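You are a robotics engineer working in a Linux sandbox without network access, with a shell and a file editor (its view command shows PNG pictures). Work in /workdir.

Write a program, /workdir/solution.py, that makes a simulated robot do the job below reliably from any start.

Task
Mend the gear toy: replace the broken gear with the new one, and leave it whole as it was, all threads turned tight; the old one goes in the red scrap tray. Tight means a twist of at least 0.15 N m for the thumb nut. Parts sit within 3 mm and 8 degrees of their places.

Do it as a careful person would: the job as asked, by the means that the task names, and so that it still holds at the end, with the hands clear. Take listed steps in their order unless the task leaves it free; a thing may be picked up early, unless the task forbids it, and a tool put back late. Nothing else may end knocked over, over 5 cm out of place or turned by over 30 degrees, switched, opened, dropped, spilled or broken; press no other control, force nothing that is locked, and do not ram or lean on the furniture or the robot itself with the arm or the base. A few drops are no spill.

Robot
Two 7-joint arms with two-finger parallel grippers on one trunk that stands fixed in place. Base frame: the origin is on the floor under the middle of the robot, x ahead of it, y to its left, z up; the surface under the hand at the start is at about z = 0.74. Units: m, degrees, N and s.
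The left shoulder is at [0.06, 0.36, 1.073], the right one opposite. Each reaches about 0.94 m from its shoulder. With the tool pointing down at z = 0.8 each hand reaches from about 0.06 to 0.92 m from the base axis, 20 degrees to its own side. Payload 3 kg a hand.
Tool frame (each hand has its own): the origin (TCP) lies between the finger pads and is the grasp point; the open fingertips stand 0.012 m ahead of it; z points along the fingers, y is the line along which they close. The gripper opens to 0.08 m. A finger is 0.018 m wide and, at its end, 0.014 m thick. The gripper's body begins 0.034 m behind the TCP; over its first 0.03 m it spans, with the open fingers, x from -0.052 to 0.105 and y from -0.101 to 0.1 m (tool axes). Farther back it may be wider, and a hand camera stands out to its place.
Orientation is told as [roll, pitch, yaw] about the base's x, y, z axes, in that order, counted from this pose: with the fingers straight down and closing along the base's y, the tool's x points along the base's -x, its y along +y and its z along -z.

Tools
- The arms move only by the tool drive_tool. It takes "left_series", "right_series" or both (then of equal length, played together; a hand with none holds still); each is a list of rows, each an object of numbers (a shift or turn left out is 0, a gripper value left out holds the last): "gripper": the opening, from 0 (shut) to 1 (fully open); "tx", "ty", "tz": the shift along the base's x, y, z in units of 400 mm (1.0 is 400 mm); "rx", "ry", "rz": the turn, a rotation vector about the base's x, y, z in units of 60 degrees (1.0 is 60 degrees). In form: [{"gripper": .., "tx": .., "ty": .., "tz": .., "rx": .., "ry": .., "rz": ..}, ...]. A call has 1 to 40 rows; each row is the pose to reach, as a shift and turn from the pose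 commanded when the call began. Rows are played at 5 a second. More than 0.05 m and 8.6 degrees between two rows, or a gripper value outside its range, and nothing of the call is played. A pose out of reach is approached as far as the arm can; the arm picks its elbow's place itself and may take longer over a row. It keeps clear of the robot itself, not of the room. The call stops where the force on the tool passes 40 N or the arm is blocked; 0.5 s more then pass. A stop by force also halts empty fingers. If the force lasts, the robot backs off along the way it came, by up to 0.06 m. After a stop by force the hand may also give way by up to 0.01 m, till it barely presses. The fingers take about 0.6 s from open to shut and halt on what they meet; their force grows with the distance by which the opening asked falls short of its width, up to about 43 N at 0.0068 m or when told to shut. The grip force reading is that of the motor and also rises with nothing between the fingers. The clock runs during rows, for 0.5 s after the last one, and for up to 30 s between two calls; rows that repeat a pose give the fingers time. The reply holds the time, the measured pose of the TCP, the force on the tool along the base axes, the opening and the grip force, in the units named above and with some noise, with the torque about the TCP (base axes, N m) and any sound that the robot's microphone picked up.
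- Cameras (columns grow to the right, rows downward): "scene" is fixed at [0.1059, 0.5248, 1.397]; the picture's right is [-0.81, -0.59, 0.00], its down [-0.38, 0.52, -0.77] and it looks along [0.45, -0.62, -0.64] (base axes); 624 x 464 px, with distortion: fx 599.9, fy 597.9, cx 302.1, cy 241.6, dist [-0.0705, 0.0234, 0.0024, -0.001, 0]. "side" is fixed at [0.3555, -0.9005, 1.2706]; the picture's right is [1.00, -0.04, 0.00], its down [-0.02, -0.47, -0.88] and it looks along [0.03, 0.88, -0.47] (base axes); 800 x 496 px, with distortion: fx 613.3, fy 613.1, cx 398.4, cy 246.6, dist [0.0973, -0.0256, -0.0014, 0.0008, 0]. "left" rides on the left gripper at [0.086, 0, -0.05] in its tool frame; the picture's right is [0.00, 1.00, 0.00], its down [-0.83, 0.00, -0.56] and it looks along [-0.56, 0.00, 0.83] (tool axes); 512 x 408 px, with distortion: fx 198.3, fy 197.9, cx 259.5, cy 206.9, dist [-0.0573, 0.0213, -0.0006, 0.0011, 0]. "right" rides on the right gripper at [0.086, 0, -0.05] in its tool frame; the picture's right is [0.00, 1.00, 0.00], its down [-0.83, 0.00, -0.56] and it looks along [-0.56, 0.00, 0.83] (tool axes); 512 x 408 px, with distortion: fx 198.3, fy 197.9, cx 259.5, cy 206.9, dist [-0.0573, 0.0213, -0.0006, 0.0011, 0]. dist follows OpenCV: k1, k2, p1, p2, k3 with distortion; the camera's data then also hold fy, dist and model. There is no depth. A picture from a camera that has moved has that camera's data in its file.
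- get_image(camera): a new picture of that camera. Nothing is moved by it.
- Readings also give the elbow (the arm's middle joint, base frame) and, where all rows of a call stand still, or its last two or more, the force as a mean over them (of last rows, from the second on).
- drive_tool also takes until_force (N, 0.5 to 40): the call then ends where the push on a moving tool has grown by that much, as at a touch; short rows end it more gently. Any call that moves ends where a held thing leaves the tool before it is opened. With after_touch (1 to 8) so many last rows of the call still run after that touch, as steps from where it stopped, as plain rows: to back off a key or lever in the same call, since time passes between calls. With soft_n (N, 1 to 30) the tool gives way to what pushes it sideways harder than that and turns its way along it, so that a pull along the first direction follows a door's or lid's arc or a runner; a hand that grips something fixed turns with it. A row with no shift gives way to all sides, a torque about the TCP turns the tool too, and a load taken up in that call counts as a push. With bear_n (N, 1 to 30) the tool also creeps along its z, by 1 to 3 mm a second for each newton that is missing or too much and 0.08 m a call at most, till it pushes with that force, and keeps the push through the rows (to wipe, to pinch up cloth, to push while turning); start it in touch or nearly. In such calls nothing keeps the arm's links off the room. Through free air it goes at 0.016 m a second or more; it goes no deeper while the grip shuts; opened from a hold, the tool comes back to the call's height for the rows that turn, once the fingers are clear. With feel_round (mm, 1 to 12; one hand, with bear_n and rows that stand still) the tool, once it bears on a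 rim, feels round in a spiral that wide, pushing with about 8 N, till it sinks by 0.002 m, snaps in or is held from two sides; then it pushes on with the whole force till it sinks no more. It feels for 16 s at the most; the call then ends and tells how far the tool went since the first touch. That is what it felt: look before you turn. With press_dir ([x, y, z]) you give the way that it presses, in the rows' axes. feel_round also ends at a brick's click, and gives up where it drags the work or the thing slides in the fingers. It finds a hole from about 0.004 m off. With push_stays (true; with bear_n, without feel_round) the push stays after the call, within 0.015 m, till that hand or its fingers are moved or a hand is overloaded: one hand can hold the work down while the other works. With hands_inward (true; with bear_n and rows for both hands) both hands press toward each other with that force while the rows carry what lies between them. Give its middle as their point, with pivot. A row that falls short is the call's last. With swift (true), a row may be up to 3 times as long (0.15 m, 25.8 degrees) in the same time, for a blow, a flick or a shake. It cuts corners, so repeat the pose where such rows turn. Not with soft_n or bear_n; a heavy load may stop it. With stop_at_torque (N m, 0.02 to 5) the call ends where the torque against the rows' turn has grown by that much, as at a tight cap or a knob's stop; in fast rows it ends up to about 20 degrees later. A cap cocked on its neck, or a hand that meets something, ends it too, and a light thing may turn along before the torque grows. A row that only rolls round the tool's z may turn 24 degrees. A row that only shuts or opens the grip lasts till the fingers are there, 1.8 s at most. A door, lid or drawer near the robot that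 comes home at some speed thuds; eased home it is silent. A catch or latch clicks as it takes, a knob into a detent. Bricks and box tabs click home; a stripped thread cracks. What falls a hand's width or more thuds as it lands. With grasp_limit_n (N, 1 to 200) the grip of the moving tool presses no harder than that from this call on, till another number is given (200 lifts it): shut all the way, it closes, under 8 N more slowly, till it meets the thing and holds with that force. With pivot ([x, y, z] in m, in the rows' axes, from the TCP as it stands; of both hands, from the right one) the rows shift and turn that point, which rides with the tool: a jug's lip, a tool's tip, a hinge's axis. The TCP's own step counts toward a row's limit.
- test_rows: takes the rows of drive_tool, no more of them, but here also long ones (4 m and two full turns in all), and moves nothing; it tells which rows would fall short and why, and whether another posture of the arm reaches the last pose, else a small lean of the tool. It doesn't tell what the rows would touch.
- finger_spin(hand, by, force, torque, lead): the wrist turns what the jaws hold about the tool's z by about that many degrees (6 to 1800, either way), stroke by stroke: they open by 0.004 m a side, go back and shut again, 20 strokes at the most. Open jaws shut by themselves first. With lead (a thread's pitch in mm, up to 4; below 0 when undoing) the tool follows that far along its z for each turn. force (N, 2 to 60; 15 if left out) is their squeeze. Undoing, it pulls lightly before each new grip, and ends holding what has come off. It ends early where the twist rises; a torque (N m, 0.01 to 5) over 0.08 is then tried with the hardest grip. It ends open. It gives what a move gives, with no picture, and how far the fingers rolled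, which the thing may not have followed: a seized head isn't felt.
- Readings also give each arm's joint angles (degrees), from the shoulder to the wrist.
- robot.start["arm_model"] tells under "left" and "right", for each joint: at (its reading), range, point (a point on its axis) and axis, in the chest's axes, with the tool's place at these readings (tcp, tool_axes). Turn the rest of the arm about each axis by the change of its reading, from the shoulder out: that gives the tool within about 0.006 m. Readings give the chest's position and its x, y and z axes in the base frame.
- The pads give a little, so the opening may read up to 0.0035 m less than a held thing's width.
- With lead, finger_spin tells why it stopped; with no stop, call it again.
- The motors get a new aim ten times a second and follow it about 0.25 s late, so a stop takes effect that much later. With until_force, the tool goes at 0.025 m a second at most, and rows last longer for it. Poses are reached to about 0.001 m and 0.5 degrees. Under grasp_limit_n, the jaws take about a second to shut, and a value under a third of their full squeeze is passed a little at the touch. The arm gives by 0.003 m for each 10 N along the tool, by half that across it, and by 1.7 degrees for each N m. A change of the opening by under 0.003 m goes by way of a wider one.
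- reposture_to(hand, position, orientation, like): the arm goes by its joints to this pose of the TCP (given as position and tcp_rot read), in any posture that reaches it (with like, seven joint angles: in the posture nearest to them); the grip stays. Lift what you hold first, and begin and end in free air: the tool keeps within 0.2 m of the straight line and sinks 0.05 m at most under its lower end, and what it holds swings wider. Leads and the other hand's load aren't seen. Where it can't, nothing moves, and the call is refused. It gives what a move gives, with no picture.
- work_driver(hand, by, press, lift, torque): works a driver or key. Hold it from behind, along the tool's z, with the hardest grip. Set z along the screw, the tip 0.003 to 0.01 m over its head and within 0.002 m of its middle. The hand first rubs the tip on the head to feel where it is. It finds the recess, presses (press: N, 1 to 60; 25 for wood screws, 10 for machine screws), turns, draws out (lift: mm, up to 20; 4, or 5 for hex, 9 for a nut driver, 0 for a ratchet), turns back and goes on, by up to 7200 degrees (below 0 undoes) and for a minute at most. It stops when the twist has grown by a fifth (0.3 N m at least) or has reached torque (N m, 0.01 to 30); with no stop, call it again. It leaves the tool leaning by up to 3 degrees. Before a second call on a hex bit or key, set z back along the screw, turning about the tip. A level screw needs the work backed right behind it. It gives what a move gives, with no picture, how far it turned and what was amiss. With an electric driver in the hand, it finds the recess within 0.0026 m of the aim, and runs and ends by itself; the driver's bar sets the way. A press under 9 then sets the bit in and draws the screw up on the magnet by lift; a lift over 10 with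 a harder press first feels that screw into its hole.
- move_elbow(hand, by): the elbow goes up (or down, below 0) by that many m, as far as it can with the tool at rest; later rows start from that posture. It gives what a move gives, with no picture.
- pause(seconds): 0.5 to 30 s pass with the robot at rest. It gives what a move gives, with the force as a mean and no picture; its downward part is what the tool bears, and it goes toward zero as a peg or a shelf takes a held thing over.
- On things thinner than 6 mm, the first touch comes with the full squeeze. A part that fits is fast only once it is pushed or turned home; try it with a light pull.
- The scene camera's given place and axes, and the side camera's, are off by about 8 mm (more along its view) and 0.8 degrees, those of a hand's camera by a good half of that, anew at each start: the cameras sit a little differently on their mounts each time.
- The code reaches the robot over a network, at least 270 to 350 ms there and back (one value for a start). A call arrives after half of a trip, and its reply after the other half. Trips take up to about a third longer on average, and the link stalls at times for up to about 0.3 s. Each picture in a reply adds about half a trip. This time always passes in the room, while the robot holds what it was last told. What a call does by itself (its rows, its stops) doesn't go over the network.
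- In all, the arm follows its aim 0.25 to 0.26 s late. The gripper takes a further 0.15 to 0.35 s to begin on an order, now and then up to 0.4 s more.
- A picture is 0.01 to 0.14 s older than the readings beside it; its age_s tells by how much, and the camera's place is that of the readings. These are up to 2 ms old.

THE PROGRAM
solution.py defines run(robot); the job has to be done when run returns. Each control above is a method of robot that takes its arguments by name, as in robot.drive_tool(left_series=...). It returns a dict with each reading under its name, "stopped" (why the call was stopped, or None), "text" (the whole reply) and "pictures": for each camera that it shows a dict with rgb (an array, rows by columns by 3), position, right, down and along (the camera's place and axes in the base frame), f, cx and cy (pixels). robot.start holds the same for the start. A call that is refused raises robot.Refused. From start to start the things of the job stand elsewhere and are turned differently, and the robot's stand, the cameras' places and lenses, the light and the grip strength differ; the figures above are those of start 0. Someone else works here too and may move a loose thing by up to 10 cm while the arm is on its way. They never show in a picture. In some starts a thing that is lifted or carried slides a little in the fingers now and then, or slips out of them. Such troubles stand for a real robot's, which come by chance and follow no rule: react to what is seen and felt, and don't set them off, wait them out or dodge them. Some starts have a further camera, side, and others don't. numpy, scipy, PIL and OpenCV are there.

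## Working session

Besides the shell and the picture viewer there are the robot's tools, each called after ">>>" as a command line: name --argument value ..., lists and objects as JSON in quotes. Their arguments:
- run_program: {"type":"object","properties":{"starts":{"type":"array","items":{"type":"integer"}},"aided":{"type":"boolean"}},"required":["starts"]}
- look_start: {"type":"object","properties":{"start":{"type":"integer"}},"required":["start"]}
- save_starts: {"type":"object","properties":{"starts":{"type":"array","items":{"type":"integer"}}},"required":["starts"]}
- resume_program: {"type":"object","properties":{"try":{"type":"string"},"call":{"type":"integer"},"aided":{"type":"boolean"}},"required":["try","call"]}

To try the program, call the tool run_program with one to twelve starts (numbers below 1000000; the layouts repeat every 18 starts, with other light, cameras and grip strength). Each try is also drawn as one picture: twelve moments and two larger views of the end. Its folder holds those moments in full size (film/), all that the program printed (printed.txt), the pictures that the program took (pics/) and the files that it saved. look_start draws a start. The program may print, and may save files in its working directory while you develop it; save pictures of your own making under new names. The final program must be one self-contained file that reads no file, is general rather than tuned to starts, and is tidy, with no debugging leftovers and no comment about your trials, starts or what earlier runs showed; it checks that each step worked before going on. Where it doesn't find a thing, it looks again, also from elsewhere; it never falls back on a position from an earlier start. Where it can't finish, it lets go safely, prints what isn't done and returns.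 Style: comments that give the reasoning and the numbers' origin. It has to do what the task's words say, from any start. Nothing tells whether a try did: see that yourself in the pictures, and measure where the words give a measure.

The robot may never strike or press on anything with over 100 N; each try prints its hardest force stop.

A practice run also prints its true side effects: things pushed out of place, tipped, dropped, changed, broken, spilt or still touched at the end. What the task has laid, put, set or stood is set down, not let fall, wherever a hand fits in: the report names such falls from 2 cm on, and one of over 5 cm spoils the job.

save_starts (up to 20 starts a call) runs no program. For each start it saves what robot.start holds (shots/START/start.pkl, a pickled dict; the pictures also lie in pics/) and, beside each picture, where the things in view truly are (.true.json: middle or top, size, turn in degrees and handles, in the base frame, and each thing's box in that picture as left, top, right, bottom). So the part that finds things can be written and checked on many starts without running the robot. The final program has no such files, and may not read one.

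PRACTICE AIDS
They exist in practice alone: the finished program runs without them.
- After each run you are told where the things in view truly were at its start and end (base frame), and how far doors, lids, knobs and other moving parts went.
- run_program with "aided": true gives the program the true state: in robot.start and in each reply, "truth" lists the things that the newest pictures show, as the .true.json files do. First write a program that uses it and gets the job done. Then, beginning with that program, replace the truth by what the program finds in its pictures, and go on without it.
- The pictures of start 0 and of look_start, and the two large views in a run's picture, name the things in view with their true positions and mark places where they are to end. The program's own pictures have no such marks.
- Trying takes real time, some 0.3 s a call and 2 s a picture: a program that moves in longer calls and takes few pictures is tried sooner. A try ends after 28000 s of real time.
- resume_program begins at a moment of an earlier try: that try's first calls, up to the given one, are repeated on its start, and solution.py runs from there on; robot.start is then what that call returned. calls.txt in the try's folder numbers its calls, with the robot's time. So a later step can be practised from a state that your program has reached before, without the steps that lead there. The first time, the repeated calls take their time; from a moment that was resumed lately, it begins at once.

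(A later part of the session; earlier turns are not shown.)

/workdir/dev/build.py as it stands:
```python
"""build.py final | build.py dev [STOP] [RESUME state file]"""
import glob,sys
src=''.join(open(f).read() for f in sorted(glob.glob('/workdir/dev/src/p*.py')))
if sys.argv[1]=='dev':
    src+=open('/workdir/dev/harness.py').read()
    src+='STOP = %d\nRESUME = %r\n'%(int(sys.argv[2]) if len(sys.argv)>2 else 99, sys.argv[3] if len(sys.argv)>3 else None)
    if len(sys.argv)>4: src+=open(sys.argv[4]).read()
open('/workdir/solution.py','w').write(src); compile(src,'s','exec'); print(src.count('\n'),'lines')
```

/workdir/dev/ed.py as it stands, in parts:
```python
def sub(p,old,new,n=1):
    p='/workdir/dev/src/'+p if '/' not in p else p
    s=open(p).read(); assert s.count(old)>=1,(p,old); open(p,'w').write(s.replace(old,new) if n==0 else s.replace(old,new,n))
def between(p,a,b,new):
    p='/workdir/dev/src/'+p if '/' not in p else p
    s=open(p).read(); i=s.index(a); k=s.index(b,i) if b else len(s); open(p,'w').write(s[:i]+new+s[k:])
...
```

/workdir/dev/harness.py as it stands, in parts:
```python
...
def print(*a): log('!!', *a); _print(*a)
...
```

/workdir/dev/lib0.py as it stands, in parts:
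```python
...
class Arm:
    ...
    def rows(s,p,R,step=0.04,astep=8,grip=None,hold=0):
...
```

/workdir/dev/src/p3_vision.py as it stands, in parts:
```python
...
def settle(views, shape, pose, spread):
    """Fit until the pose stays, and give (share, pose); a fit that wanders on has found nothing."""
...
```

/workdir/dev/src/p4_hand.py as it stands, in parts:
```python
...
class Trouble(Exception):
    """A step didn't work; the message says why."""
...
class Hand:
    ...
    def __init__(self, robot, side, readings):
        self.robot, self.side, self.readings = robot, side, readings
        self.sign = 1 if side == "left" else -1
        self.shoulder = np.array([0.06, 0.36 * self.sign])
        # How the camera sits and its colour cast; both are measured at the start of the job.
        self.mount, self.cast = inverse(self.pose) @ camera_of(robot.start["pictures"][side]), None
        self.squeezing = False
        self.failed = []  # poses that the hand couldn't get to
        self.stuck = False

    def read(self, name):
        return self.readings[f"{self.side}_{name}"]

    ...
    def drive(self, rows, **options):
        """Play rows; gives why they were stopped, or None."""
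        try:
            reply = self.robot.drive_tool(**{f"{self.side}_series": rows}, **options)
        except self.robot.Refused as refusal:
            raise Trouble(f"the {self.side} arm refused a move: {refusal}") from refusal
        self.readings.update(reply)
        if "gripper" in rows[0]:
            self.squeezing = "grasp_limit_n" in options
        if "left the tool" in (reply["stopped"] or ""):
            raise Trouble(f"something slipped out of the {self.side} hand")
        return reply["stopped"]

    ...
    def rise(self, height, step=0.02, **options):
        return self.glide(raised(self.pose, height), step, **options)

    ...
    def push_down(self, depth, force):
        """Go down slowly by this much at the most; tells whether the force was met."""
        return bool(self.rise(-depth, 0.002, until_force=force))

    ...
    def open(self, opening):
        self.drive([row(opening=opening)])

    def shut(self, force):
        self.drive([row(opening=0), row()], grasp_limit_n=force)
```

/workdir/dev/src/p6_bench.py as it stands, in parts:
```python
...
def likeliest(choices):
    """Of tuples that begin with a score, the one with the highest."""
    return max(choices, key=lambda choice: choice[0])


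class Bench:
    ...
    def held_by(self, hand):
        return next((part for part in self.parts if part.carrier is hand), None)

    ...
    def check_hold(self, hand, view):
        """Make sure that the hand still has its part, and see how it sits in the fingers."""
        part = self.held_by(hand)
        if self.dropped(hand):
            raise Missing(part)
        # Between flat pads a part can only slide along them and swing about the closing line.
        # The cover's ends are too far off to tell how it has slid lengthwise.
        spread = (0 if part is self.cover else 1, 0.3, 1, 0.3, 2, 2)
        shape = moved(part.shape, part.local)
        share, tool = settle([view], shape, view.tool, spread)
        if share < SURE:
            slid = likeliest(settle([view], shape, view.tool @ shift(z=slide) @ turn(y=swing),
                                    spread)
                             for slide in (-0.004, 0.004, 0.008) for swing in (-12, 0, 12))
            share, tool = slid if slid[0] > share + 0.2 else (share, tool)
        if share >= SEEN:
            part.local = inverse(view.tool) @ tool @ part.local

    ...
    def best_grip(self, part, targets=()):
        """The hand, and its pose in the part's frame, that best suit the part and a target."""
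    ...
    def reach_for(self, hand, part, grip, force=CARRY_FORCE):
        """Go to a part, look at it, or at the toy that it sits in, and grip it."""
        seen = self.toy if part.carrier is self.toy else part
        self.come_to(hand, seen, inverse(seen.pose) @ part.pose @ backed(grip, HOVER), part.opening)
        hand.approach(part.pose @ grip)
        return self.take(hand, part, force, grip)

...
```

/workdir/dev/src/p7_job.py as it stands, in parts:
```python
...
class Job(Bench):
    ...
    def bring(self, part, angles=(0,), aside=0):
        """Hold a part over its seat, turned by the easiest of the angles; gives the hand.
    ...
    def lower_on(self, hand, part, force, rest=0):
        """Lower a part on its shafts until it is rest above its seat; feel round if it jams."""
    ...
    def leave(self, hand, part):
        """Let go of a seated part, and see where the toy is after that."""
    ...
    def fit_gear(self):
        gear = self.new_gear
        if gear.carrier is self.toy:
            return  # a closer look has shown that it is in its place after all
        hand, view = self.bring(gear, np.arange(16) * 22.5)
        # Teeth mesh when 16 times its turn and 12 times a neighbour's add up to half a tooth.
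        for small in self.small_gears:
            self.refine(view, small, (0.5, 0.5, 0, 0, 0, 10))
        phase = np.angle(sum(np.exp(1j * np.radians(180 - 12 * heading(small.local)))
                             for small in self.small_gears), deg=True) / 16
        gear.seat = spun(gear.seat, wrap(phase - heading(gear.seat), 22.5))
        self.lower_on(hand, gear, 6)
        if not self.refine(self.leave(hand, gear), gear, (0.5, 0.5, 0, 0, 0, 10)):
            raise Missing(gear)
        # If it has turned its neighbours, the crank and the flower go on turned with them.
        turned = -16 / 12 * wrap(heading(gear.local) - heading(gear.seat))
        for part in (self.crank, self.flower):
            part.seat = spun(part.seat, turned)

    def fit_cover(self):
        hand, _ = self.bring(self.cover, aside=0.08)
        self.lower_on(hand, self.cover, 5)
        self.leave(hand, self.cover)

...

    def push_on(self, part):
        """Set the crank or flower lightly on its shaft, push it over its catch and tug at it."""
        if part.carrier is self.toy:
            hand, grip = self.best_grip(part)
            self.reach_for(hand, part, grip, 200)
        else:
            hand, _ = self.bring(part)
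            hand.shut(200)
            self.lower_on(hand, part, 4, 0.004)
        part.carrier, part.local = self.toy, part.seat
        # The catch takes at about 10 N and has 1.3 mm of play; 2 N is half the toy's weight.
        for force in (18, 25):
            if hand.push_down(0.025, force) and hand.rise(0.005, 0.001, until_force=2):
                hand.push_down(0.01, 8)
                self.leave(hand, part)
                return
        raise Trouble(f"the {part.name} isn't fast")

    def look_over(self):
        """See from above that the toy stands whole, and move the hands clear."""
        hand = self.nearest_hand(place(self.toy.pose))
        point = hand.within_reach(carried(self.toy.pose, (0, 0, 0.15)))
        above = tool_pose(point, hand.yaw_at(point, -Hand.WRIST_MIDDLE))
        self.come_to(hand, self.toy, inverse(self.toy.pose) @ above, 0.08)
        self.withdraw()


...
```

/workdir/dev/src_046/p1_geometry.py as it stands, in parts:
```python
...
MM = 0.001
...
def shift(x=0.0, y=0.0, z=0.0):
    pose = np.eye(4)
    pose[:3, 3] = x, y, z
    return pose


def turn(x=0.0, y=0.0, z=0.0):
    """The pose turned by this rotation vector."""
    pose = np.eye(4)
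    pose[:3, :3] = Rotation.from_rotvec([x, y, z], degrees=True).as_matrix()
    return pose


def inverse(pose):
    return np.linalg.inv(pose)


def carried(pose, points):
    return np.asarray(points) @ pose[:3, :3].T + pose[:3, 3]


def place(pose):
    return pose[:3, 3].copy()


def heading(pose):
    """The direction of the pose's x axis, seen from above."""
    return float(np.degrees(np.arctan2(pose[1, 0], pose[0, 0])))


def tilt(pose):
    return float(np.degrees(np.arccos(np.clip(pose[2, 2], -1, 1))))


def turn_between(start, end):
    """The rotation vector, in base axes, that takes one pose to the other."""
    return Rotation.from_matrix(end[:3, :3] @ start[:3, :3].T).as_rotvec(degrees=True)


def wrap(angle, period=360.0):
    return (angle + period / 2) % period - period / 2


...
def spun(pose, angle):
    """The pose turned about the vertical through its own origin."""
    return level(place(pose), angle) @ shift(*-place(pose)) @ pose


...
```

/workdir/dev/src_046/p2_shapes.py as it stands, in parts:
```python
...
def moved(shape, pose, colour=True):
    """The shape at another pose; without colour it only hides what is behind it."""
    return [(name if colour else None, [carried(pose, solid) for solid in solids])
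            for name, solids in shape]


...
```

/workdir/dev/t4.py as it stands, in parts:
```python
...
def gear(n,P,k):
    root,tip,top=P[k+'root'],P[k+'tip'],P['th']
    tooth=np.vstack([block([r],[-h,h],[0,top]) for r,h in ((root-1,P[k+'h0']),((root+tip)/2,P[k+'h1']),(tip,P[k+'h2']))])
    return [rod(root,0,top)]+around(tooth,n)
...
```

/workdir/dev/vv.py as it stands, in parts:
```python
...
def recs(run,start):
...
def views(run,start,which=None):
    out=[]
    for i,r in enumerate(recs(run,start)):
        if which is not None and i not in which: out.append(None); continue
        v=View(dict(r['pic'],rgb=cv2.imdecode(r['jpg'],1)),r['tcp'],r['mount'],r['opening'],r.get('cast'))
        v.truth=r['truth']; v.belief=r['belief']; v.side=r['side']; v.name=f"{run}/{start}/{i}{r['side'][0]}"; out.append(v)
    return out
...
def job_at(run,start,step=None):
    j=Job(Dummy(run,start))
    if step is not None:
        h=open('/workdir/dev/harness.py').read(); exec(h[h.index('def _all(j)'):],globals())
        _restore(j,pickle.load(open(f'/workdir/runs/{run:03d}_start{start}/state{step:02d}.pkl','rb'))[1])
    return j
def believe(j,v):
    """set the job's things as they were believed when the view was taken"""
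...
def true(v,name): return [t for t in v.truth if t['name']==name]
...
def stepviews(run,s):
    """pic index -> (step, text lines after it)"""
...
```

```bash
cd /workdir; for s in 46_start125 45_start44 46_start109 48_start213; do echo $s; grep -n "measure crank gear\|measure flower gear\|measure new gear\|hold crank\|hold flower\|hold new" runs/0$s/log.txt | cut -c1-230; done; python3 - <<'E'
exec(open('/workdir/dev/vv.py').read())
for run,st in ((46,125),(45,44),(46,109),(48,213)):
    last=None
    for i,r in enumerate(recs(run,st)):
        o={t['name']:t['yaw'] for t in r['truth'] if t['name'] in ('crank gear','flower gear','gear toy base')}
        if len(o)==3 and o!=last: print(run,st,i,o); last=o
E
```

```text
46_start125
61:   hold flower wheel share 0.64 in tool [12.8  0.1 39.9] was [13.6  0.  39.9] turned [-0.  -0.5 -0.2] (560.4 -333.6 769.2 y-32.1 t0.5) TRUE [0.563, -0.335] y-32.0 t0 z[0.769, 0.807]
92:   hold crank share 0.50 in tool [ 5.6 -0.1 19. ] was [ 5.8  0.  18.9] turned [ 0.  -0.4 -0.2] (462.9 73.3 770.5 y-31.2 t0.2) TRUE [0.472, 0.068] y-31.0 t1 z[0.771, 0.815]
275:   measure new gear True 0.00 0.60 0.04 0.04 (411.8 -273.1 749.0 y2.6 t0.0) change (-67.3 3.8 0.0 y-0.9 t0.0) TRUE [0.411, -0.273] y138.0 t0 z[0.749, 0.769]
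282:   measure new gear True 0.71 (411.9 -273.3 749.0 y2.6 t0.0) change (0.1 -0.2 0.0 y0.0 t0.0) TRUE [0.411, -0.273] y138.0 t0 z[0.749, 0.769]
292:   hold new gear share 0.85 in tool [-0.1 -0.1 20.6] was [-1.  -0.1 20.5] turned [-0.   0.5 -0.1] (438.0 -111.6 804.7 y43.8 t1.0) TRUE [0.438, -0.111] y179.0 t0 z[0.805, 0.825]
294:   measure crank gear False 0.00 (406.5 -79.8 768.0 y-31.1 t0.0) change (0.0 0.0 0.0 y0.0 t0.0) TRUE [0.406, -0.08] y-17.0 t0 z[0.768, 0.808]
295:   measure flower gear True 0.59 (465.0 -140.9 768.0 y-22.2 t0.0) change (0.5 -0.4 0.0 y8.9 t0.0) TRUE [0.465, -0.141] y-22.0 t0 z[0.768, 0.808]
308:   measure new gear True 0.62 (436.0 -110.2 768.0 y40.4 t0.0) change (-0.2 -0.2 0.0 y-0.2 t0.0) TRUE [0.436, -0.111] y176.0 t0 z[0.768, 0.788]
473:   hold crank share 0.55 in tool [-0.2  0.1 19.9] was [-0.4  0.1 19.7] turned [0.  1.2 1.2] (407.9 -80.0 833.3 y-32.5 t1.2) TRUE [0.416, -0.086] y-33.0 t0 z[0.833, 0.878]
502:   hold flower wheel share 0.67 in tool [-0.9 -0.1 38.8] was [-0.5 -0.  39.3] turned [-0.1 -0.4  1. ] (466.5 -141.3 831.7 y-33.1 t0.0) TRUE [0.468, -0.142] y-32.0 t1 z[0.83, 0.87]
45_start44
62:   hold flower wheel share 0.63 in tool [12.9 -0.1 39.3] was [12.1  0.  39.5] turned [0.  0.5 0.1] (563.3 -312.6 767.9 y-62.9 t0.6) TRUE [0.564, -0.314] y-63.0 t0 z[0.768, 0.806]
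93:   hold crank share 0.67 in tool [ 5.7 -0.  18.4] was [ 6.2  0.  18.7] turned [ 0.  -1.2 -1.1] (550.9 50.2 771.0 y-166.3 t0.9) TRUE [0.54, 0.047] y-166.0 t0 z[0.77, 0.815]
271:   measure new gear True 0.77 (551.2 -48.0 749.0 y6.1 t0.0) change (0.0 0.2 0.0 y-0.1 t0.0) TRUE [0.551, -0.048] y29.0 t0 z[0.749, 0.769]
280:   hold new gear share 0.70 in tool [ 1.6  0.1 20.1] was [ 1.1  0.  20.1] turned [0.  0.8 0. ] (440.8 -78.4 806.6 y133.5 t0.6) TRUE [0.441, -0.079] y156.0 t0 z[0.806, 0.827]
282:   measure crank gear True 0.56 (441.8 -35.1 768.0 y-80.3 t0.0) change (-0.3 -0.2 0.0 y-3.8 t0.0) TRUE [0.442, -0.035] y-80.0 t0 z[0.768, 0.808]
283:   measure flower gear False 0.00 (439.8 -119.3 768.0 y-76.5 t0.0) change (0.0 0.0 0.0 y-0.0 t0.0) TRUE [0.44, -0.12] y-82.0 t0 z[0.768, 0.808]
294:   measure new gear True 0.64 (440.7 -78.3 768.0 y135.0 t0.0) change (-0.4 0.4 0.0 y0.1 t0.0) TRUE [0.441, -0.078] y158.0 t0 z[0.768, 0.788]
462:   hold crank share 0.62 in tool [-0.7  0.  19.8] was [-0.4  0.  20.3] turned [ 0.  -1.3 -0.1] (440.1 -32.8 833.5 y-76.7 t1.2) TRUE [0.443, -0.043] y-76.0 t0 z[0.833, 0.877]
493:   hold flower wheel share 0.81 in tool [-0.  -0.1 39.1] was [-0.3 -0.1 39.1] turned [-0.1  0.2  0.7] (441.2 -117.6 833.5 y-78.1 t0.3) TRUE [0.442, -0.12] y-77.0 t1 z[0.833, 0.873]
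46_start109
62:   hold flower wheel share 0.58 in tool [12.5  0.2 39.6] was [12.4  0.  40.1] turned [-0.1 -0.6  1.3] (550.1 -389.4 769.3 y-109.0 t0.5) TRUE [0.55, -0.391] y-108.0 t2 z[0.768, 0.808]
94:   hold crank share 0.58 in tool [ 5.5 -0.  19. ] was [ 6.1  0.  19.2] turned [0.  0.1 0.6] (551.0 37.1 770.0 y-78.6 t0.1) TRUE [0.553, 0.027] y-78.0 t0 z[0.77, 0.814]
273:   measure new gear True 0.67 (673.9 -372.5 749.0 y-3.1 t0.0) change (0.2 0.6 0.0 y0.5 t0.0) TRUE [0.673, -0.373] y-139.0 t0 z[0.749, 0.769]
283:   hold new gear share 0.85 in tool [ 0.8 -0.  20.4] was [-0.5  0.  20.7] turned [0.  0.8 0.1] (578.2 -122.7 807.7 y-32.5 t1.0) TRUE [0.579, -0.122] y-168.0 t0 z[0.808, 0.828]
285:   measure crank gear False 0.00 (602.3 -86.6 768.0 y-107.0 t0.0) change (-0.0 0.0 0.0 y-0.0 t0.0) TRUE [0.601, -0.087] y-107.0 t0 z[0.768, 0.808]
286:   measure flower gear True 0.59 (558.1 -157.9 768.0 y-106.8 t0.0) change (0.0 0.3 0.0 y0.2 t0.0) TRUE [0.557, -0.158] y-107.0 t0 z[0.768, 0.808]
299:   measure new gear True 0.55 (580.9 -121.3 768.0 y-37.6 t0.0) change (0.4 1.3 0.0 y-5.5 t0.0) TRUE [0.58, -0.122] y-173.0 t0 z[0.768, 0.788]
482:   hold crank share 0.50 in tool [ 0.5 -0.2 18.3] was [ 0.4 -0.1 18.8] turned [-0.  -0.9  1.4] (604.7 -86.1 832.6 y-101.1 t0.5) TRUE [0.603, -0.097] y-101.0 t0 z[0.833, 0.877]
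513:   hold flower wheel share 0.70 in tool [ 1.1 -0.2 39.3] was [ 0.1  0.  39.4] turned [ 0.1  0.6 -0.4] (560.0 -158.2 833.6 y-100.2 t0.5) TRUE [0.56, -0.16] y-100.0 t1 z[0.833, 0.872]
48_start213
61:   hold flower wheel share 0.67 in tool [13.1  0.3 40. ] was [13.2  0.  40.4] turned [-0.1 -0.1  0.6] (461.0 -335.8 768.5 y-75.0 t0.5) TRUE [0.461, -0.338] y-74.0 t1 z[0.768, 0.807]
93:   hold crank share 0.53 in tool [ 5.5  0.1 18.8] was [ 5.9  0.  18.8] turned [-0.  -0.3  1. ] (325.5 111.2 771.1 y-75.3 t0.1) TRUE [0.328, 0.101] y-75.0 t0 z[0.771, 0.815]
266:   measure new gear True 0.84 (494.5 -235.6 749.0 y2.7 t0.0) change (0.4 0.7 0.0 y-0.4 t0.0) TRUE [0.494, -0.236] y116.0 t0 z[0.749, 0.769]
275:   hold new gear share 0.88 in tool [ 0.6 -0.2 20.6] was [-0.3 -0.1 20.7] turned [ 0.   0.3 -0.2] (383.8 -87.8 809.0 y46.1 t0.1) TRUE [0.384, -0.088] y159.0 t0 z[0.809, 0.829]
277:   measure crank gear False 0.00 (380.5 -46.4 768.0 y-74.1 t0.0) change (0.0 0.0 0.0 y-0.0 t0.0) TRUE [0.38, -0.047] y-74.0 t0 z[0.768, 0.808]
278:   measure flower gear True 0.57 (382.1 -130.7 768.0 y-73.9 t0.0) change (0.4 0.2 0.0 y0.2 t0.0) TRUE [0.382, -0.131] y-74.0 t0 z[0.768, 0.808]
289:   measure new gear True 0.66 (381.5 -88.3 768.0 y45.7 t0.0) change (0.4 -0.3 0.0 y-0.2 t0.0) TRUE [0.381, -0.089] y158.0 t0 z[0.768, 0.788]
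458:   hold crank share 0.63 in tool [-0.2 -0.1 18.9] was [ 0.  -0.1 19. ] turned [-0.  -0.9  0.4] (376.6 -47.1 830.6 y-74.3 t0.7) TRUE [0.38, -0.058] y-74.0 t0 z[0.83, 0.874]
491:   hold flower wheel share 0.79 in tool [-0.3  0.1 39.3] was [-0.4  0.1 39.4] turned [-0.1 -0.2  0.1] (381.0 -132.8 834.8 y-74.5 t0.3) TRUE [0.382, -0.134] y-74.0 t0 z[0.834, 0.873]
46 125 0 {'gear toy base': -47.0, 'crank gear': -32.0, 'flower gear': -32.0}
46 125 17 {'gear toy base': -47.0, 'crank gear': -31.0, 'flower gear': -32.0}
46 125 23 {'gear toy base': -46.0, 'crank gear': -30.0, 'flower gear': -31.0}
46 125 29 {'gear toy base': -46.0, 'crank gear': -17.0, 'flower gear': -22.0}
46 125 34 {'gear toy base': -46.0, 'crank gear': -24.0, 'flower gear': -25.0}
46 125 40 {'gear toy base': -47.0, 'crank gear': -25.0, 'flower gear': -26.0}
46 125 44 {'gear toy base': -47.0, 'crank gear': -23.0, 'flower gear': -26.0}
46 125 47 {'gear toy base': -48.0, 'crank gear': -24.0, 'flower gear': -24.0}
45 44 0 {'gear toy base': -93.0, 'crank gear': -78.0, 'flower gear': -78.0}
45 44 13 {'gear toy base': -93.0, 'crank gear': -77.0, 'flower gear': -78.0}
45 44 20 {'gear toy base': -92.0, 'crank gear': -77.0, 'flower gear': -77.0}
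45 44 23 {'gear toy base': -91.0, 'crank gear': -76.0, 'flower gear': -77.0}
45 44 29 {'gear toy base': -91.0, 'crank gear': -80.0, 'flower gear': -82.0}
45 44 33 {'gear toy base': -91.0, 'crank gear': -80.0, 'flower gear': -80.0}
45 44 39 {'gear toy base': -92.0, 'crank gear': -80.0, 'flower gear': -81.0}
45 44 43 {'gear toy base': -92.0, 'crank gear': -81.0, 'flower gear': -81.0}
46 109 0 {'gear toy base': -123.0, 'crank gear': -108.0, 'flower gear': -108.0}
46 109 13 {'gear toy base': -123.0, 'crank gear': -109.0, 'flower gear': -108.0}
46 109 17 {'gear toy base': -123.0, 'crank gear': -108.0, 'flower gear': -108.0}
46 109 20 {'gear toy base': -123.0, 'crank gear': -108.0, 'flower gear': -107.0}
46 109 23 {'gear toy base': -122.0, 'crank gear': -107.0, 'flower gear': -107.0}
46 109 34 {'gear toy base': -122.0, 'crank gear': -96.0, 'flower gear': -97.0}
46 109 38 {'gear toy base': -122.0, 'crank gear': -97.0, 'flower gear': -97.0}
46 109 41 {'gear toy base': -123.0, 'crank gear': -97.0, 'flower gear': -97.0}
48 213 0 {'gear toy base': -90.0, 'crank gear': -75.0, 'flower gear': -75.0}
48 213 13 {'gear toy base': -90.0, 'crank gear': -75.0, 'flower gear': -74.0}
48 213 17 {'gear toy base': -89.0, 'crank gear': -75.0, 'flower gear': -74.0}
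48 213 23 {'gear toy base': -89.0, 'crank gear': -74.0, 'flower gear': -74.0}
48 213 39 {'gear toy base': -90.0, 'crank gear': -75.0, 'flower gear': -74.0}
48 213 41 {'gear toy base': -90.0, 'crank gear': -75.0, 'flower gear': -75.0}
48 213 43 {'gear toy base': -90.0, 'crank gear': -77.0, 'flower gear': -75.0}
48 213 46 {'gear toy base': -90.0, 'crank gear': -77.0, 'flower gear': -76.0}
```

```bash
cd /workdir; python3 - <<'E'
exec(open('/workdir/dev/vv.py').read())
v=views(48,207,(42,))[42]
j=job_at(48,207,11); believe(j,v); part=j.crank
print(place(part.local), true(v,'crank'))
shape=moved(part.shape,part.local); spread=(1,0.3,1,0.3,2,2)
t0=time.time()
print('start',settle([v],shape,v.tool,spread)[0])
for slide in (-0.004,0.004,0.008,0.012,0.016):
    for swing in (-24,-12,0,12,24):
        s,tool=settle([v],shape,v.tool@shift(z=slide)@turn(y=swing),spread)
        loc=inverse(v.tool)@tool@part.local
        print(slide,swing,'%.2f'%s,np.round(place(loc)*1000,1),np.round(turn_between(part.local,loc),1))
print(time.time()-t0)
E
grep -h "   hold" runs/04[4568]_start*/log.txt | awk '{for(i=1;i<=NF;i++) if($i=="share") s=$(i+1); print s, $0}' | sort -n | head -40 | cut -c1-220
```

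```text
[-2.57641584e-04  1.96331550e-05  1.95011011e-02] [{'name': 'crank', 'centre': [0.47, -0.2, 0.837], 'size': [0.044, 0.022, 0.044], 'yaw': -61.0, 'tilt': 18, 'foot_top_z': [0.809, 0.865]}]
start 0.007510249098211962
-0.004 -24 0.00 [-8.2  0.  13.7] [ -0. -24.  -0.]
-0.004 -12 0.00 [-4.3  0.  15. ] [ -0. -12.  -0.]
-0.004 0 0.00 [-0.3  0.  15.5] [0. 0. 0.]
-0.004 12 0.01 [ 4.3  0.1 15.5] [-0.  12.2 -0. ]
-0.004 24 0.06 [ 8.2 -0.2 14.3] [ 0.7 24.6  3.2]
0.004 -24 0.00 [-8.2  0.  21.7] [ -0. -24.  -0.]
0.004 -12 0.02 [-3.6  0.1 23.7] [ -0.  -11.1  -0.2]
0.004 0 0.18 [ 0.3 -0.1 24.5] [-0.   0.9  2.6]
0.004 12 0.12 [ 3.1 -0.2 22.8] [ 0.3 11.1  3.1]
0.004 24 0.06 [ 8.  -0.2 22.3] [ 0.7 24.1  3.6]
0.008 -24 0.02 [-7.1  0.  27.2] [ -0.2 -22.9   0.7]
0.008 -12 0.15 [-3.4 -0.1 27.6] [ -0.3 -11.1   3. ]
0.008 0 0.50 [ 1.9 -0.3 29.9] [-0.   1.4  4. ]
0.008 12 0.43 [ 5.  -0.3 28.5] [ 0.3 12.3  3.5]
0.008 24 0.55 [ 8.1 -0.5 28.1] [ 0.9 24.1  4.3]
0.012 -24 0.10 [-7.2 -0.2 30.8] [ -0.7 -23.3   3.3]
0.012 -12 0.32 [-2.7 -0.1 31.9] [ -0.4 -10.8   3.5]
0.012 0 0.47 [ 0.1 -0.1 31.7] [-0.   0.6  3.6]
0.012 12 0.53 [ 3.  -0.2 30.7] [ 0.4 12.1  3.9]
0.012 24 0.57 [ 6.  -0.5 29.8] [ 1.  22.2  4.5]
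0.016 -24 0.29 [-6.9 -0.1 34.8] [ -0.7 -23.1   3.2]
0.016 -12 0.22 [-4.1 -0.2 34.8] [ -0.4 -11.9   3.5]
0.016 0 0.11 [-1.2 -0.1 34.6] [-0.  -0.6  3.7]
0.016 12 0.56 [ 1.8 -0.2 33.2] [ 0.5 18.2  4.9]
0.016 24 0.59 [ 3.2 -0.2 32. ] [ 1.3 19.7  5.4]
0.42374277114868164
0.27    hold crank share 0.27 in tool [ 4.7 -0.  26.2] was [ 4.7 -0.  26.2] turned [0. 0. 0.] (395.1 35.0 834.5 y-71.6 t0.3) TRUE [0.398, 0.023] y-81.0 t12 z[0.83, 0.881]
0.27    hold crank share 0.27 in tool [ 7.5 -0.  25.4] was [ 7.5 -0.  25.4] turned [0. 0. 0.] (392.7 33.7 832.9 y-71.3 t0.4) TRUE [0.397, 0.022] y-80.0 t9 z[0.832, 0.879]
0.27    hold crank share 0.27 in tool [ 7.5 -0.  25.4] was [ 7.5 -0.  25.4] turned [0. 0. 0.] (463.7 274.5 769.8 y-71.3 t0.1) TRUE [0.468, 0.262] y-77.0 t10 z[0.766, 0.816]
0.30    hold crank share 0.30 in tool [ 3.7 -0.3 25.8] was [ 3.8 -0.4 25.6] turned [-0.   0.2  1.1] (424.2 263.2 768.1 y-72.4 t0.6) TRUE [0.427, 0.252] y-77.0 t5 z[0.764, 0.811]
0.32    hold cover share 0.32 in tool [-0.5  0.3 13.8] was [-0.3  0.  13.5] turned [-0.3 -0.5  0.2] (460.2 10.0 833.4 y-84.2 t0.9) TRUE [0.46, 0.011] y-84.0 t0 z[0.833, 0.846]
0.33    hold crank share 0.33 in tool [ 6.5 -0.  23.7] was [ 6.2  0.4 24.3] turned [ 0.1  1.8 -1.2] (488.0 287.6 772.9 y-70.6 t1.7) TRUE [0.492, 0.276] y-74.0 t7 z[0.768, 0.816]
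0.35    hold cover share 0.35 in tool [ 0.2  0.1 13.5] was [ 0.3 -0.  13.8] turned [-0.1 -0.4 -0. ] (378.9 -163.1 833.8 y-46.0 t0.6) TRUE [0.379, -0.163] y-46.0 t0 z[0.833, 0.845]
0.35    hold crank share 0.35 in tool [ 6.2  0.4 24.3] was [ 7.1  0.2 25.2] turned [-0.   1.6  1.7] (391.0 35.6 832.6 y-73.5 t1.8) TRUE [0.394, 0.024] y-79.0 t8 z[0.829, 0.876]
0.36    hold broken gear share 0.36 in tool [ 1.5 -0.  20.4] was [ 1.5 -0.  20.4] turned [0. 0. 0.] (478.8 196.0 797.7 y-88.1 t0.4) TRUE [0.482, 0.196] y-96.0 t1 z[0.795, 0.816]
0.40    hold cover share 0.40 in tool [ 0.4 -0.  12.7] was [ 0.5  0.  13.2] turned [ 0.1 -0.6 -0.2] (468.2 -98.5 833.5 y-113.2 t0.5) TRUE [0.468, -0.099] y-113.0 t0 z[0.833, 0.844]
0.40    hold cover share 0.40 in tool [-0.2 -0.1 13.5] was [-0.3  0.1 13.4] turned [ 0.1  0.6 -0. ] (512.2 -78.2 832.5 y-122.4 t0.6) TRUE [0.512, -0.078] y-122.0 t0 z[0.832, 0.844]
0.40    hold crank share 0.40 in tool [ 3.7 -0.1 25.5] was [ 6.5 -0.3 26.7] turned [-0.  -0.5  3.3] (393.8 33.1 835.2 y-74.7 t1.0) TRUE [0.396, 0.021] y-81.0 t8 z[0.831, 0.878]
0.40    hold thumb nut share 0.40 in tool [ 1.6 -0.1 14.9] was [ 1.  -0.1 14.2] turned [ 0.  -0.2 -0. ] (422.6 -259.1 825.8 y-114.5 t0.5) TRUE [0.423, -0.259] y169.0 t4 z[0.825, 0.841]
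0.41    hold cover share 0.41 in tool [-0.4  0.  13.3] was [-0.5  0.  13. ] turned [0.1 0.5 0. ] (519.4 -188.3 833.8 y-99.2 t0.5) TRUE [0.519, -0.188] y-99.0 t0 z[0.834, 0.845]
0.41    hold crank share 0.41 in tool [ 3.8 -0.  25.8] was [ 3.7 -0.1 25.5] turned [0.  1.7 2.5] (425.1 262.4 768.1 y-73.2 t2.0) TRUE [0.428, 0.25] y-77.0 t7 z[0.763, 0.812]
0.41    hold crank share 0.41 in tool [ 3.8 -0.4 25.6] was [ 6.9 -0.5 26.9] turned [-0.  -0.8  2.7] (394.4 31.7 835.4 y-74.5 t1.4) TRUE [0.397, 0.021] y-80.0 t8 z[0.831, 0.879]
0.41    hold thumb nut share 0.41 in tool [ 1.1 -0.  14.2] was [ 0.9 -0.  13.9] turned [ 0.   0.6 -0.1] (423.5 -257.8 840.5 y-114.5 t0.7) TRUE [0.423, -0.258] y-157.0 t0 z[0.84, 0.854]
0.42    hold thumb nut share 0.42 in tool [ 1.1 -0.  15.9] was [ 1.3  0.  16.1] turned [ 0.  -0.1  0. ] (537.9 22.8 768.3 y-94.8 t0.3) TRUE [0.538, 0.023] y8.0 t0 z[0.768, 0.782]
0.43    hold cover share 0.43 in tool [ 0.1  0.1 13.1] was [ 0.1 -0.  13.5] turned [0.  0.1 0.2] (525.4 -185.0 834.1 y-99.3 t0.2) TRUE [0.526, -0.185] y-99.0 t1 z[0.833, 0.845]
0.43    hold cover share 0.43 in tool [ 0.1 -0.1 14. ] was [ 0.1  0.  14. ] turned [ 0.1 -0.2  0.2] (468.9 -103.4 833.3 y-113.7 t0.2) TRUE [0.469, -0.104] y-114.0 t0 z[0.833, 0.845]
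0.43    hold cover share 0.43 in tool [-0.8 -0.1 13.6] was [-0.7 -0.  13.9] turned [ 0.1 -0.3 -0.1] (460.7 -89.5 832.7 y-89.1 t0.1) TRUE [0.461, -0.09] y-89.0 t0 z[0.832, 0.844]
0.43    hold crank share 0.43 in tool [ 5.8  0.  24.7] was [ 6.  -0.  25.3] turned [0.  0.3 3. ] (390.5 35.7 834.6 y-74.0 t0.8) TRUE [0.393, 0.024] y-79.0 t9 z[0.83, 0.88]
0.43    hold crank share 0.43 in tool [ 5.9  0.2 24.7] was [ 6.9 -0.  25.6] turned [0.  0.1 3.7] (394.9 35.2 833.9 y-75.1 t1.2) TRUE [0.397, 0.023] y-80.0 t9 z[0.83, 0.879]
0.44    hold cover share 0.44 in tool [-0.1  0.3 15.5] was [ 0.1 -0.  13. ] turned [-0.2 -0.8  0.1] (463.3 7.5 830.0 y-83.6 t1.0) TRUE [0.463, 0.008] y-84.0 t0 z[0.83, 0.841]
0.44    hold cover share 0.44 in tool [-0.1 -0.  13.5] was [-0.1  0.  13.2] turned [0.  0.3 0.1] (378.3 -167.7 833.3 y-46.0 t0.5) TRUE [0.378, -0.167] y-46.0 t0 z[0.833, 0.845]
0.44    hold crank share 0.44 in tool [ 0.7  0.  18.5] was [ 0.2  0.  18.2] turned [ 0.  -0.2 -0.1] (506.5 -40.8 832.0 y-85.7 t0.3) TRUE [0.507, -0.051] y-85.0 t1 z[0.832, 0.877]
0.44    hold crank share 0.44 in tool [ 5.   0.5 27. ] was [ 4.7 -0.  26.2] turned [-0.2  1.7  7.2] (451.3 274.9 769.6 y-78.2 t2.7) TRUE [0.453, 0.263] y-81.0 t3 z[0.766, 0.812]
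0.44    hold thumb nut share 0.44 in tool [ 1.  -0.  14.1] was [ 0.9 -0.  14. ] turned [0.  0.4 0. ] (424.5 -255.6 841.1 y-114.4 t0.6) TRUE [0.425, -0.256] y-136.0 t0 z[0.841, 0.855]
0.44    hold thumb nut share 0.44 in tool [ 1.  -0.  14.2] was [ 0.9 -0.  14.1] turned [0.  0.5 0. ] (424.8 -260.5 846.4 y-114.4 t0.4) TRUE [0.425, -0.261] y-136.0 t1 z[0.846, 0.86]
0.45    hold cover share 0.45 in tool [-0.2  0.1 13.3] was [-0.3  0.  13. ] turned [0.  0.4 0.1] (551.2 -200.2 833.0 y-70.2 t0.6) TRUE [0.551, -0.2] y-70.0 t0 z[0.833, 0.844]
0.45    hold cover share 0.45 in tool [-0.3 -0.1 18. ] was [-0.1  0.  14. ] turned [ 0.2 -0.6 -0. ] (377.0 -162.5 830.4 y-46.2 t0.2) TRUE [0.377, -0.162] y-46.0 t0 z[0.83, 0.842]
0.45    hold cover share 0.45 in tool [-0.4  0.2 11.6] was [-0.1  0.  13.5] turned [ 0.  -1.3 -0.2] (418.3 -68.7 834.6 y-102.5 t1.2) TRUE [0.418, -0.068] y-102.0 t0 z[0.832, 0.844]
0.46    hold crank share 0.46 in tool [ 4.9 -0.1 17.8] was [ 5.6  0.  18.3] turned [ 0.  -0.5  0.3] (437.6 188.8 768.6 y-65.4 t0.6) TRUE [0.442, 0.179] y-65.0 t0 z[0.768, 0.813]
0.46    hold crank share 0.46 in tool [ 5.3 -0.  17.8] was [ 5.8  0.  18.3] turned [ 0.  -0.9  1. ] (461.2 285.2 769.1 y-70.0 t1.1) TRUE [0.465, 0.277] y-70.0 t1 z[0.768, 0.813]
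0.46    hold crank share 0.46 in tool [-0.2 -0.  19.3] was [-0.2  0.1 19.1] turned [-0.  -0.   1.3] (383.5 -34.3 832.7 y-60.0 t0.4) TRUE [0.389, -0.043] y-60.0 t1 z[0.833, 0.878]
0.47    hold cover share 0.47 in tool [-0.  -0.2 14. ] was [ 0.2  0.  14. ] turned [ 0.3 -0.9 -0.2] (378.1 -1.6 831.8 y-141.1 t0.7) TRUE [0.378, -0.002] y-141.0 t0 z[0.831, 0.843]
0.47    hold cover share 0.47 in tool [-0.2  0.  14.5] was [-0.3  0.1 14.2] turned [ 0.   0.4 -0.1] (468.0 -168.2 833.1 y-80.4 t0.5) TRUE [0.468, -0.168] y-81.0 t0 z[0.833, 0.845]
0.47    hold cover share 0.47 in tool [-0.2  0.4 14.2] was [ 0.   0.  13.8] turned [-0.3 -0.9  0.3] (521.6 -78.5 833.4 y-91.8 t1.0) TRUE [0.521, -0.079] y-91.0 t0 z[0.833, 0.845]
0.47    hold crank share 0.47 in tool [ 2.3  0.4 13.7] was [ 2.6  0.4 14.1] turned [-0.   0.6  0.1] (448.0 274.6 769.1 y-71.6 t0.6) TRUE [0.452, 0.262] y-69.0 t5 z[0.764, 0.812]
0.48    hold cover share 0.48 in tool [-0.3 -0.  14.2] was [-0.4  0.  14.2] turned [-0.   0.3  0.1] (385.0 -88.0 832.8 y-64.4 t0.4) TRUE [0.385, -0.089] y-64.0 t0 z[0.833, 0.844]
```

```bash
cd /workdir; cp -r dev/src dev/src_050; python3 - <<'E'
exec(open('/workdir/dev/ed.py').read())
sub(B,'''            slid = likeliest(settle([view], shape, view.tool @ shift(z=slide) @ turn(y=swing),
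                                    spread)
                             for slide in (-0.004, 0.004, 0.008) for swing in (-12, 0, 12))
''','''            moves = [shift(z=slide * MM) @ turn(y=swing)
                     for slide in (-4, 4, 8, 12, 16) for swing in (-24, -12, 0, 12, 24)]
            slid = likeliest(settle([view], shape, view.tool @ move, spread) for move in moves
                             if len(part.between(inverse(move @ part.local))))
''')
sub(H,'''        self.squeezing = False
        self.failed''','''        self.squeezing = False
        self.snaps = 0  # how often a catch was heard to take while this hand moved
        self.failed''')
sub(H,'''        self.readings.update(reply)
        if "gripper" in rows[0]:''','''        self.readings.update(reply)
        self.snaps += "snap" in reply["text"]
        if "gripper" in rows[0]:''')
between(J,'''        # If it has turned its neighbours''','''    def fit_cover''','''        # Its neighbours may have turned. The crank and the flower each point along a tooth.
        for part in (self.crank, self.flower):
            meshed = (180 - 16 * heading(gear.local)) / 12
            part.seat = spun(part.seat, wrap(meshed - heading(part.seat), 30))

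''')
E
sed -n '/def fit_gear/,/def screw_on/p' dev/src/p7_job.py; cat dev/ed.py; cat > dev/holdcheck.py <<'E'
exec(open('/workdir/dev/vv.py').read())
import re,sys
NM={'cover':'gear cover'}
for d in sorted(glob.glob('runs/04[4568]_start*')):
    run,st=map(int,re.findall(r'\d+',d))
    sv=stepviews(run,st); idx=[i for i,(s,t) in sv.items() if '   hold' in t and float(re.search(r'share ([\d.]+)',t)[1])<0.62]
    if not idx: continue
    vs=views(run,st,idx); j=job_at(run,st,1)
    for i in idx:
        v=vs[i]; believe(j,v); hand=next(h for h in j.hands if h.side==v.side); part=j.held_by(hand)
        if part is None: continue
        j.hands[0].readings[v.side+'_grip_width']=v.opening
        before=part.local.copy()
        try: j.check_hold(hand,v)
        except Trouble: continue
        ts=true(v,NM.get(part.name,part.name))
        if not ts: continue
        t=min(ts,key=lambda t:np.linalg.norm(np.array(t['centre'])-place(part.pose)))
        low=carried(part.pose,part.skin)[:,2].min()
        ch=np.linalg.norm(place(part.local)-place(before))*1000
        if abs(tilt(part.pose)-t['tilt'])>4 or ch>3: print(run,st,i,part.name,'change %.1f'%ch,'tilt %.0f true %d'%(tilt(part.pose),t['tilt']),'low %.1f true %.0f'%(low*1000,t['foot_top_z'][0]*1000))
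E
python3 dev/holdcheck.py
```

```text
    def fit_gear(self):
        gear = self.new_gear
        if gear.carrier is self.toy:
            return  # a closer look has shown that it is in its place after all
        hand, view = self.bring(gear, np.arange(16) * 22.5)
        # Teeth mesh when 16 times its turn and 12 times a neighbour's add up to half a tooth.
        for small in self.small_gears:
            self.refine(view, small, (0.5, 0.5, 0, 0, 0, 10))
        phase = np.angle(sum(np.exp(1j * np.radians(180 - 12 * heading(small.local)))
                             for small in self.small_gears), deg=True) / 16
        gear.seat = spun(gear.seat, wrap(phase - heading(gear.seat), 22.5))
        self.lower_on(hand, gear, 6)
        if not self.refine(self.leave(hand, gear), gear, (0.5, 0.5, 0, 0, 0, 10)):
            raise Missing(gear)
        # Its neighbours may have turned. The crank and the flower each point along a tooth.
        for part in (self.crank, self.flower):
            meshed = (180 - 16 * heading(gear.local)) / 12
            part.seat = spun(part.seat, wrap(meshed - heading(part.seat), 30))

    def fit_cover(self):
        hand, _ = self.bring(self.cover, aside=0.08)
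        self.lower_on(hand, self.cover, 5)
        self.leave(hand, self.cover)

    def screw_on(self, nut):

def sub(p,old,new,n=1):
    p='/workdir/dev/src/'+p if '/' not in p else p
    s=open(p).read(); assert s.count(old)>=1,(p,old); open(p,'w').write(s.replace(old,new) if n==0 else s.replace(old,new,n))
def between(p,a,b,new):
    p='/workdir/dev/src/'+p if '/' not in p else p
    s=open(p).read(); i=s.index(a); k=s.index(b,i) if b else len(s); open(p,'w').write(s[:i]+new+s[k:])
G,S,V,H,R,B,J='p1_geometry.py','p2_shapes.py','p3_vision.py','p4_hand.py','p5_room.py','p6_bench.py','p7_job.py'
46 112 26 cover change 3.4 tilt 2 true 1 low 768.6 true 767
48 204 50 crank change 4.2 tilt 2 true 7 low 835.1 true 830
48 204 51 crank change 0.5 tilt 1 true 5 low 769.4 true 764
48 204 58 crank change 1.3 tilt 2 true 8 low 832.7 true 829
48 204 59 crank change 0.8 tilt 2 true 7 low 773.0 true 768
48 204 66 crank change 0.0 tilt 0 true 12 low 834.9 true 830
48 204 74 crank change 0.6 tilt 1 true 9 low 834.9 true 830
48 204 82 crank change 3.0 tilt 1 true 8 low 835.4 true 831
48 204 83 crank change 0.3 tilt 2 true 7 low 768.2 true 763
48 204 90 crank change 0.0 tilt 0 true 9 low 833.2 true 832
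48 204 91 crank change 0.0 tilt 0 true 10 low 770.2 true 766
48 204 98 crank change 1.4 tilt 1 true 9 low 834.1 true 830
48 204 106 crank change 3.4 tilt 1 true 8 low 835.5 true 831
48 204 107 crank change 0.2 tilt 1 true 5 low 768.4 true 764
48 207 42 crank change 13.0 tilt 20 true 18 low 817.3 true 809
48 215 35 cover change 4.0 tilt 0 true 0 low 830.0 true 830
```

```bash
cd /workdir; python3 - <<'E'
exec(open('/workdir/dev/ed.py').read())
sub(H,'''        self.snaps = 0  # how often a catch was heard to take while this hand moved
''','''        self.snapped = False  # whether a catch was heard to take while this hand moved
''')
sub(H,'''self.snaps += "snap" in reply["text"]''','''self.snapped |= "snap" in reply["text"]''')
between(J,'''    def push_on(self, part):''','''    def look_over''','''    def push_on(self, part):
        """Set the crank or flower lightly on its shaft, push it over its catch and tug at it."""
        again = part.carrier is self.toy
        for hand in self.hands:
            hand.snapped = False
        if again:
            hand, grip = self.best_grip(part)
            self.reach_for(hand, part, grip, 200)
        else:
            hand, _ = self.bring(part)
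            hand.shut(200)
            self.lower_on(hand, part, 4, 0.004)
        part.carrier, part.local = self.toy, part.seat
        # The catch takes at about 10 N and has 1.3 mm of play; 2 N is half the toy's weight.
        hand.push_down(0.025, 18)
        if not hand.snapped:
            hand.push_down(0.025, 25)
        holds = hand.rise(0.005, 0.001, until_force=2)
        hand.push_down(0.01, 8)
        self.leave(hand, part)
        # Held askew, a part may jam short of its catch; a fresh grip on the shaft is straight.
        if not (holds and (hand.snapped or again)):
            raise Trouble(f"the {part.name} isn't fast")

''')
E
python3 dev/arms.py runs/048_start* 2>&1 | tail -12 | cut -c1-200; python3 dev/build.py dev; grep -n "^#383\|^#384\|^#372" runs/048_start207/log.txt | cut -c1-80; sed -n 370,374p runs/048_start207/calls.txt
```

```text
048_start204 37 l yaw -70 [  42   14   -8  141   68   48 -100] | gap 59 ('l6', 'ring') [  38   11    8  148   54   15 -100]
048_start204 64 r yaw 95 [  40   16    4  144   93   24 -140] | gap 48 ('ring', 'l6') [ 47  14   6 148  71   3 -87]
048_start207 37 l yaw -55 [ 25  40  28 108  52  24 -65] | gap 72 ('l6', 'ring') [ -47   17   53  147    9   27 -112]
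048_start207 63 r yaw 109 [ -47   27   48  142   20   32 -127] | gap 50 ('ring', 'l7') [ 38  34  15 111 -20  19  12]
048_start209 36 l yaw -67 [ 34  37  26 112  56  27 -71] | gap 49 ('l6', 'ring') [  54   -7  -46  168   40   21 -126]
048_start209 63 r yaw 97 [  94  -29 -106  166    8   17 -117] | gap 54 ('ring', 'l7') [ 47  31  14 117 -16  16   5]
048_start211 37 l yaw -69 [ 31  34  22 115  56  24 -77] | gap 48 ('l6', 'ring') [ -46    6   59  155   32   24 -116]
048_start211 63 r yaw 99 [ -39   18   47  151   49   26 -138] | gap 48 ('ring', 'l7') [ 43  28  11 120  -5  14  -9]
048_start213 37 l yaw -73 [ 32  21  11 131  63  43 -93] | gap 47 ('l6', 'ring') [   3    5   36  157   59   13 -109]
048_start213 64 r yaw 90 [  12   12   21  152   93   23 -148] | gap 51 ('ring', 'l7') [ 39  14  14 143  23   7 -44]
048_start215 37 l yaw -31 [  25   25   28  128  111   13 -100] | gap 29 ('l6', 'ring') [ -24   20   46  141    5   31 -115]
048_start215 64 r yaw 133 [ -25   29   44  136   15   38 -128] | gap 49 ('ring', 'l7') [ 21  22  27 132 -54  17  63]
2048 lines
432:#372 849s r x4 [0.5038, -0.3046, 0.8577] [-0.1, 0.0, 98.2] w 0.0325 F [0.3, 
446:#383 874s l x15 [0.4621, -0.1872, 0.8525] [0.3, -0.2, -55.1] w 0.0205 F [0.8
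447:#384 pic42 left
370 845.8 s drive_tool
371 847.2 s drive_tool
372 848.9 s drive_tool
373 852.0 s drive_tool
374 857.1 s drive_tool
```

```bash
cd /workdir; python3 dev/arms.py runs/048_start* runs/046_start* 2>&1 | awk '{for(i=1;i<=NF;i++) if($i=="gap") g=$(i+1); if (g<45) print}' | cut -c1-160; python3 dev/build.py final; awk 'length>100{print FILENAME": "FNR": "length}' solution.py; cat dev/src/p1_geometry.py; python3 -m pyflakes solution.py 2>&1 | head
```

```text
048_start115 36 l yaw -58 [ 41  18   2 136  80  37 -94] | gap 40 ('l6', 'ring') [   5    9   30  152   41   20 -111]
048_start201 37 l yaw -86 [ 34  35  11 108  47  48 -85] | gap 40 ('l6', 'ring') [   9    5   15  156   57   16 -111]
048_start215 37 l yaw -31 [  25   25   28  128  111   13 -100] | gap 29 ('l6', 'ring') [ -24   20   46  141    5   31 -115]
046_start112 37 l yaw -53 [ 25  20  18 134  84  22 -97] | gap 34 ('l6', 'ring') [  -1   18   30  139   21   25 -105]
046_start114 37 l yaw -73 [  43   12   -4  144   74   38 -106] | gap 35 ('l6', 'ring') [  44   11    3  148   54   16 -100]
046_start115 70 l yaw -63 [  72   18  -25  137   90   37 -101] | gap 38 ('l6', 'ring') [ -24    3   58  153   37   25 -105]
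046_start122 35 l yaw -70 [ 29  29  27 124  63  20 -83] | gap 43 ('l6', 'ring') [ 105  -10  -87  163   28   16 -108]
046_start123 36 l yaw -78 [ 38  19   8 134  69  35 -99] | gap 35 ('l6', 'ring') [ -11    5   49  158   53   13 -104]
046_start125 37 l yaw -35 [  31   25   24  125 -241    6 -109] | gap 21 ('l6', 'ring') [ -32   23   54  142   -4   31 -109]
1924 lines
solution.py: 394: 101
solution.py: 1331: 102
solution.py: 1405: 102
solution.py: 1646: 102
solution.py: 1672: 103
solution.py: 1772: 101
solution.py: 1918: 101
import functools
import itertools

import cv2
import numpy as np
from scipy.spatial import ConvexHull, cKDTree
from scipy.spatial.transform import Rotation

# ---------------------------------------------------------------------------
# Poses. A pose is a 4 x 4 matrix; lengths are in m and angles in degrees.
# ---------------------------------------------------------------------------

MM = 0.001
FINGERS_DOWN = np.diag([-1.0, 1.0, -1.0, 1.0])  # the tool at roll, pitch and yaw 0


def shift(x=0.0, y=0.0, z=0.0):
    pose = np.eye(4)
    pose[:3, 3] = x, y, z
    return pose


def turn(x=0.0, y=0.0, z=0.0):
    """The pose turned by this rotation vector."""
    pose = np.eye(4)
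    pose[:3, :3] = Rotation.from_rotvec([x, y, z], degrees=True).as_matrix()
    return pose


def inverse(pose):
    return np.linalg.inv(pose)


def carried(pose, points):
    return np.asarray(points) @ pose[:3, :3].T + pose[:3, 3]


def place(pose):
    return pose[:3, 3].copy()


def heading(pose):
    """The direction of the pose's x axis, seen from above."""
    return float(np.degrees(np.arctan2(pose[1, 0], pose[0, 0])))


def tilt(pose):
    return float(np.degrees(np.arccos(np.clip(pose[2, 2], -1, 1))))


def turn_between(start, end):
    """The rotation vector, in base axes, that takes one pose to the other."""
    return Rotation.from_matrix(end[:3, :3] @ start[:3, :3].T).as_rotvec(degrees=True)


def wrap(angle, period=360.0):
    return (angle + period / 2) % period - period / 2


def level(point, yaw):
    return shift(*point) @ turn(z=yaw)


def raised(pose, height):
    return shift(z=height) @ pose


def backed(tool, distance):
    """A tool's pose drawn back along its fingers."""
    return tool @ shift(z=-distance)


def spun(pose, angle):
    """The pose turned about the vertical through its own origin."""
    return level(place(pose), angle) @ shift(*-place(pose)) @ pose


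def apart(first, second):
    """The distance of two poses, seen from above."""
    return float(np.linalg.norm(first[:2, 3] - second[:2, 3]))


def alike(first, second, distance, angle):
    return (np.linalg.norm(place(first) - place(second)) < distance
            and np.linalg.norm(turn_between(first, second)) < angle)


def tool_pose(point, yaw, lean=0.0):
    """Fingers down at a point; with lean > 0 the hand's back leans to its camera's side."""
    return level(point, yaw) @ turn(y=-lean) @ FINGERS_DOWN


def tool_yaw(pose):
    """Taken from the closing line, which a lean leaves alone."""
    return float(np.degrees(np.arctan2(-pose[0, 1], pose[1, 1])))


def tool_lean(pose):
    return float(np.degrees(np.arctan2(-pose[2, 0], -pose[2, 2])))
python3.13: No module named pyflakes
```

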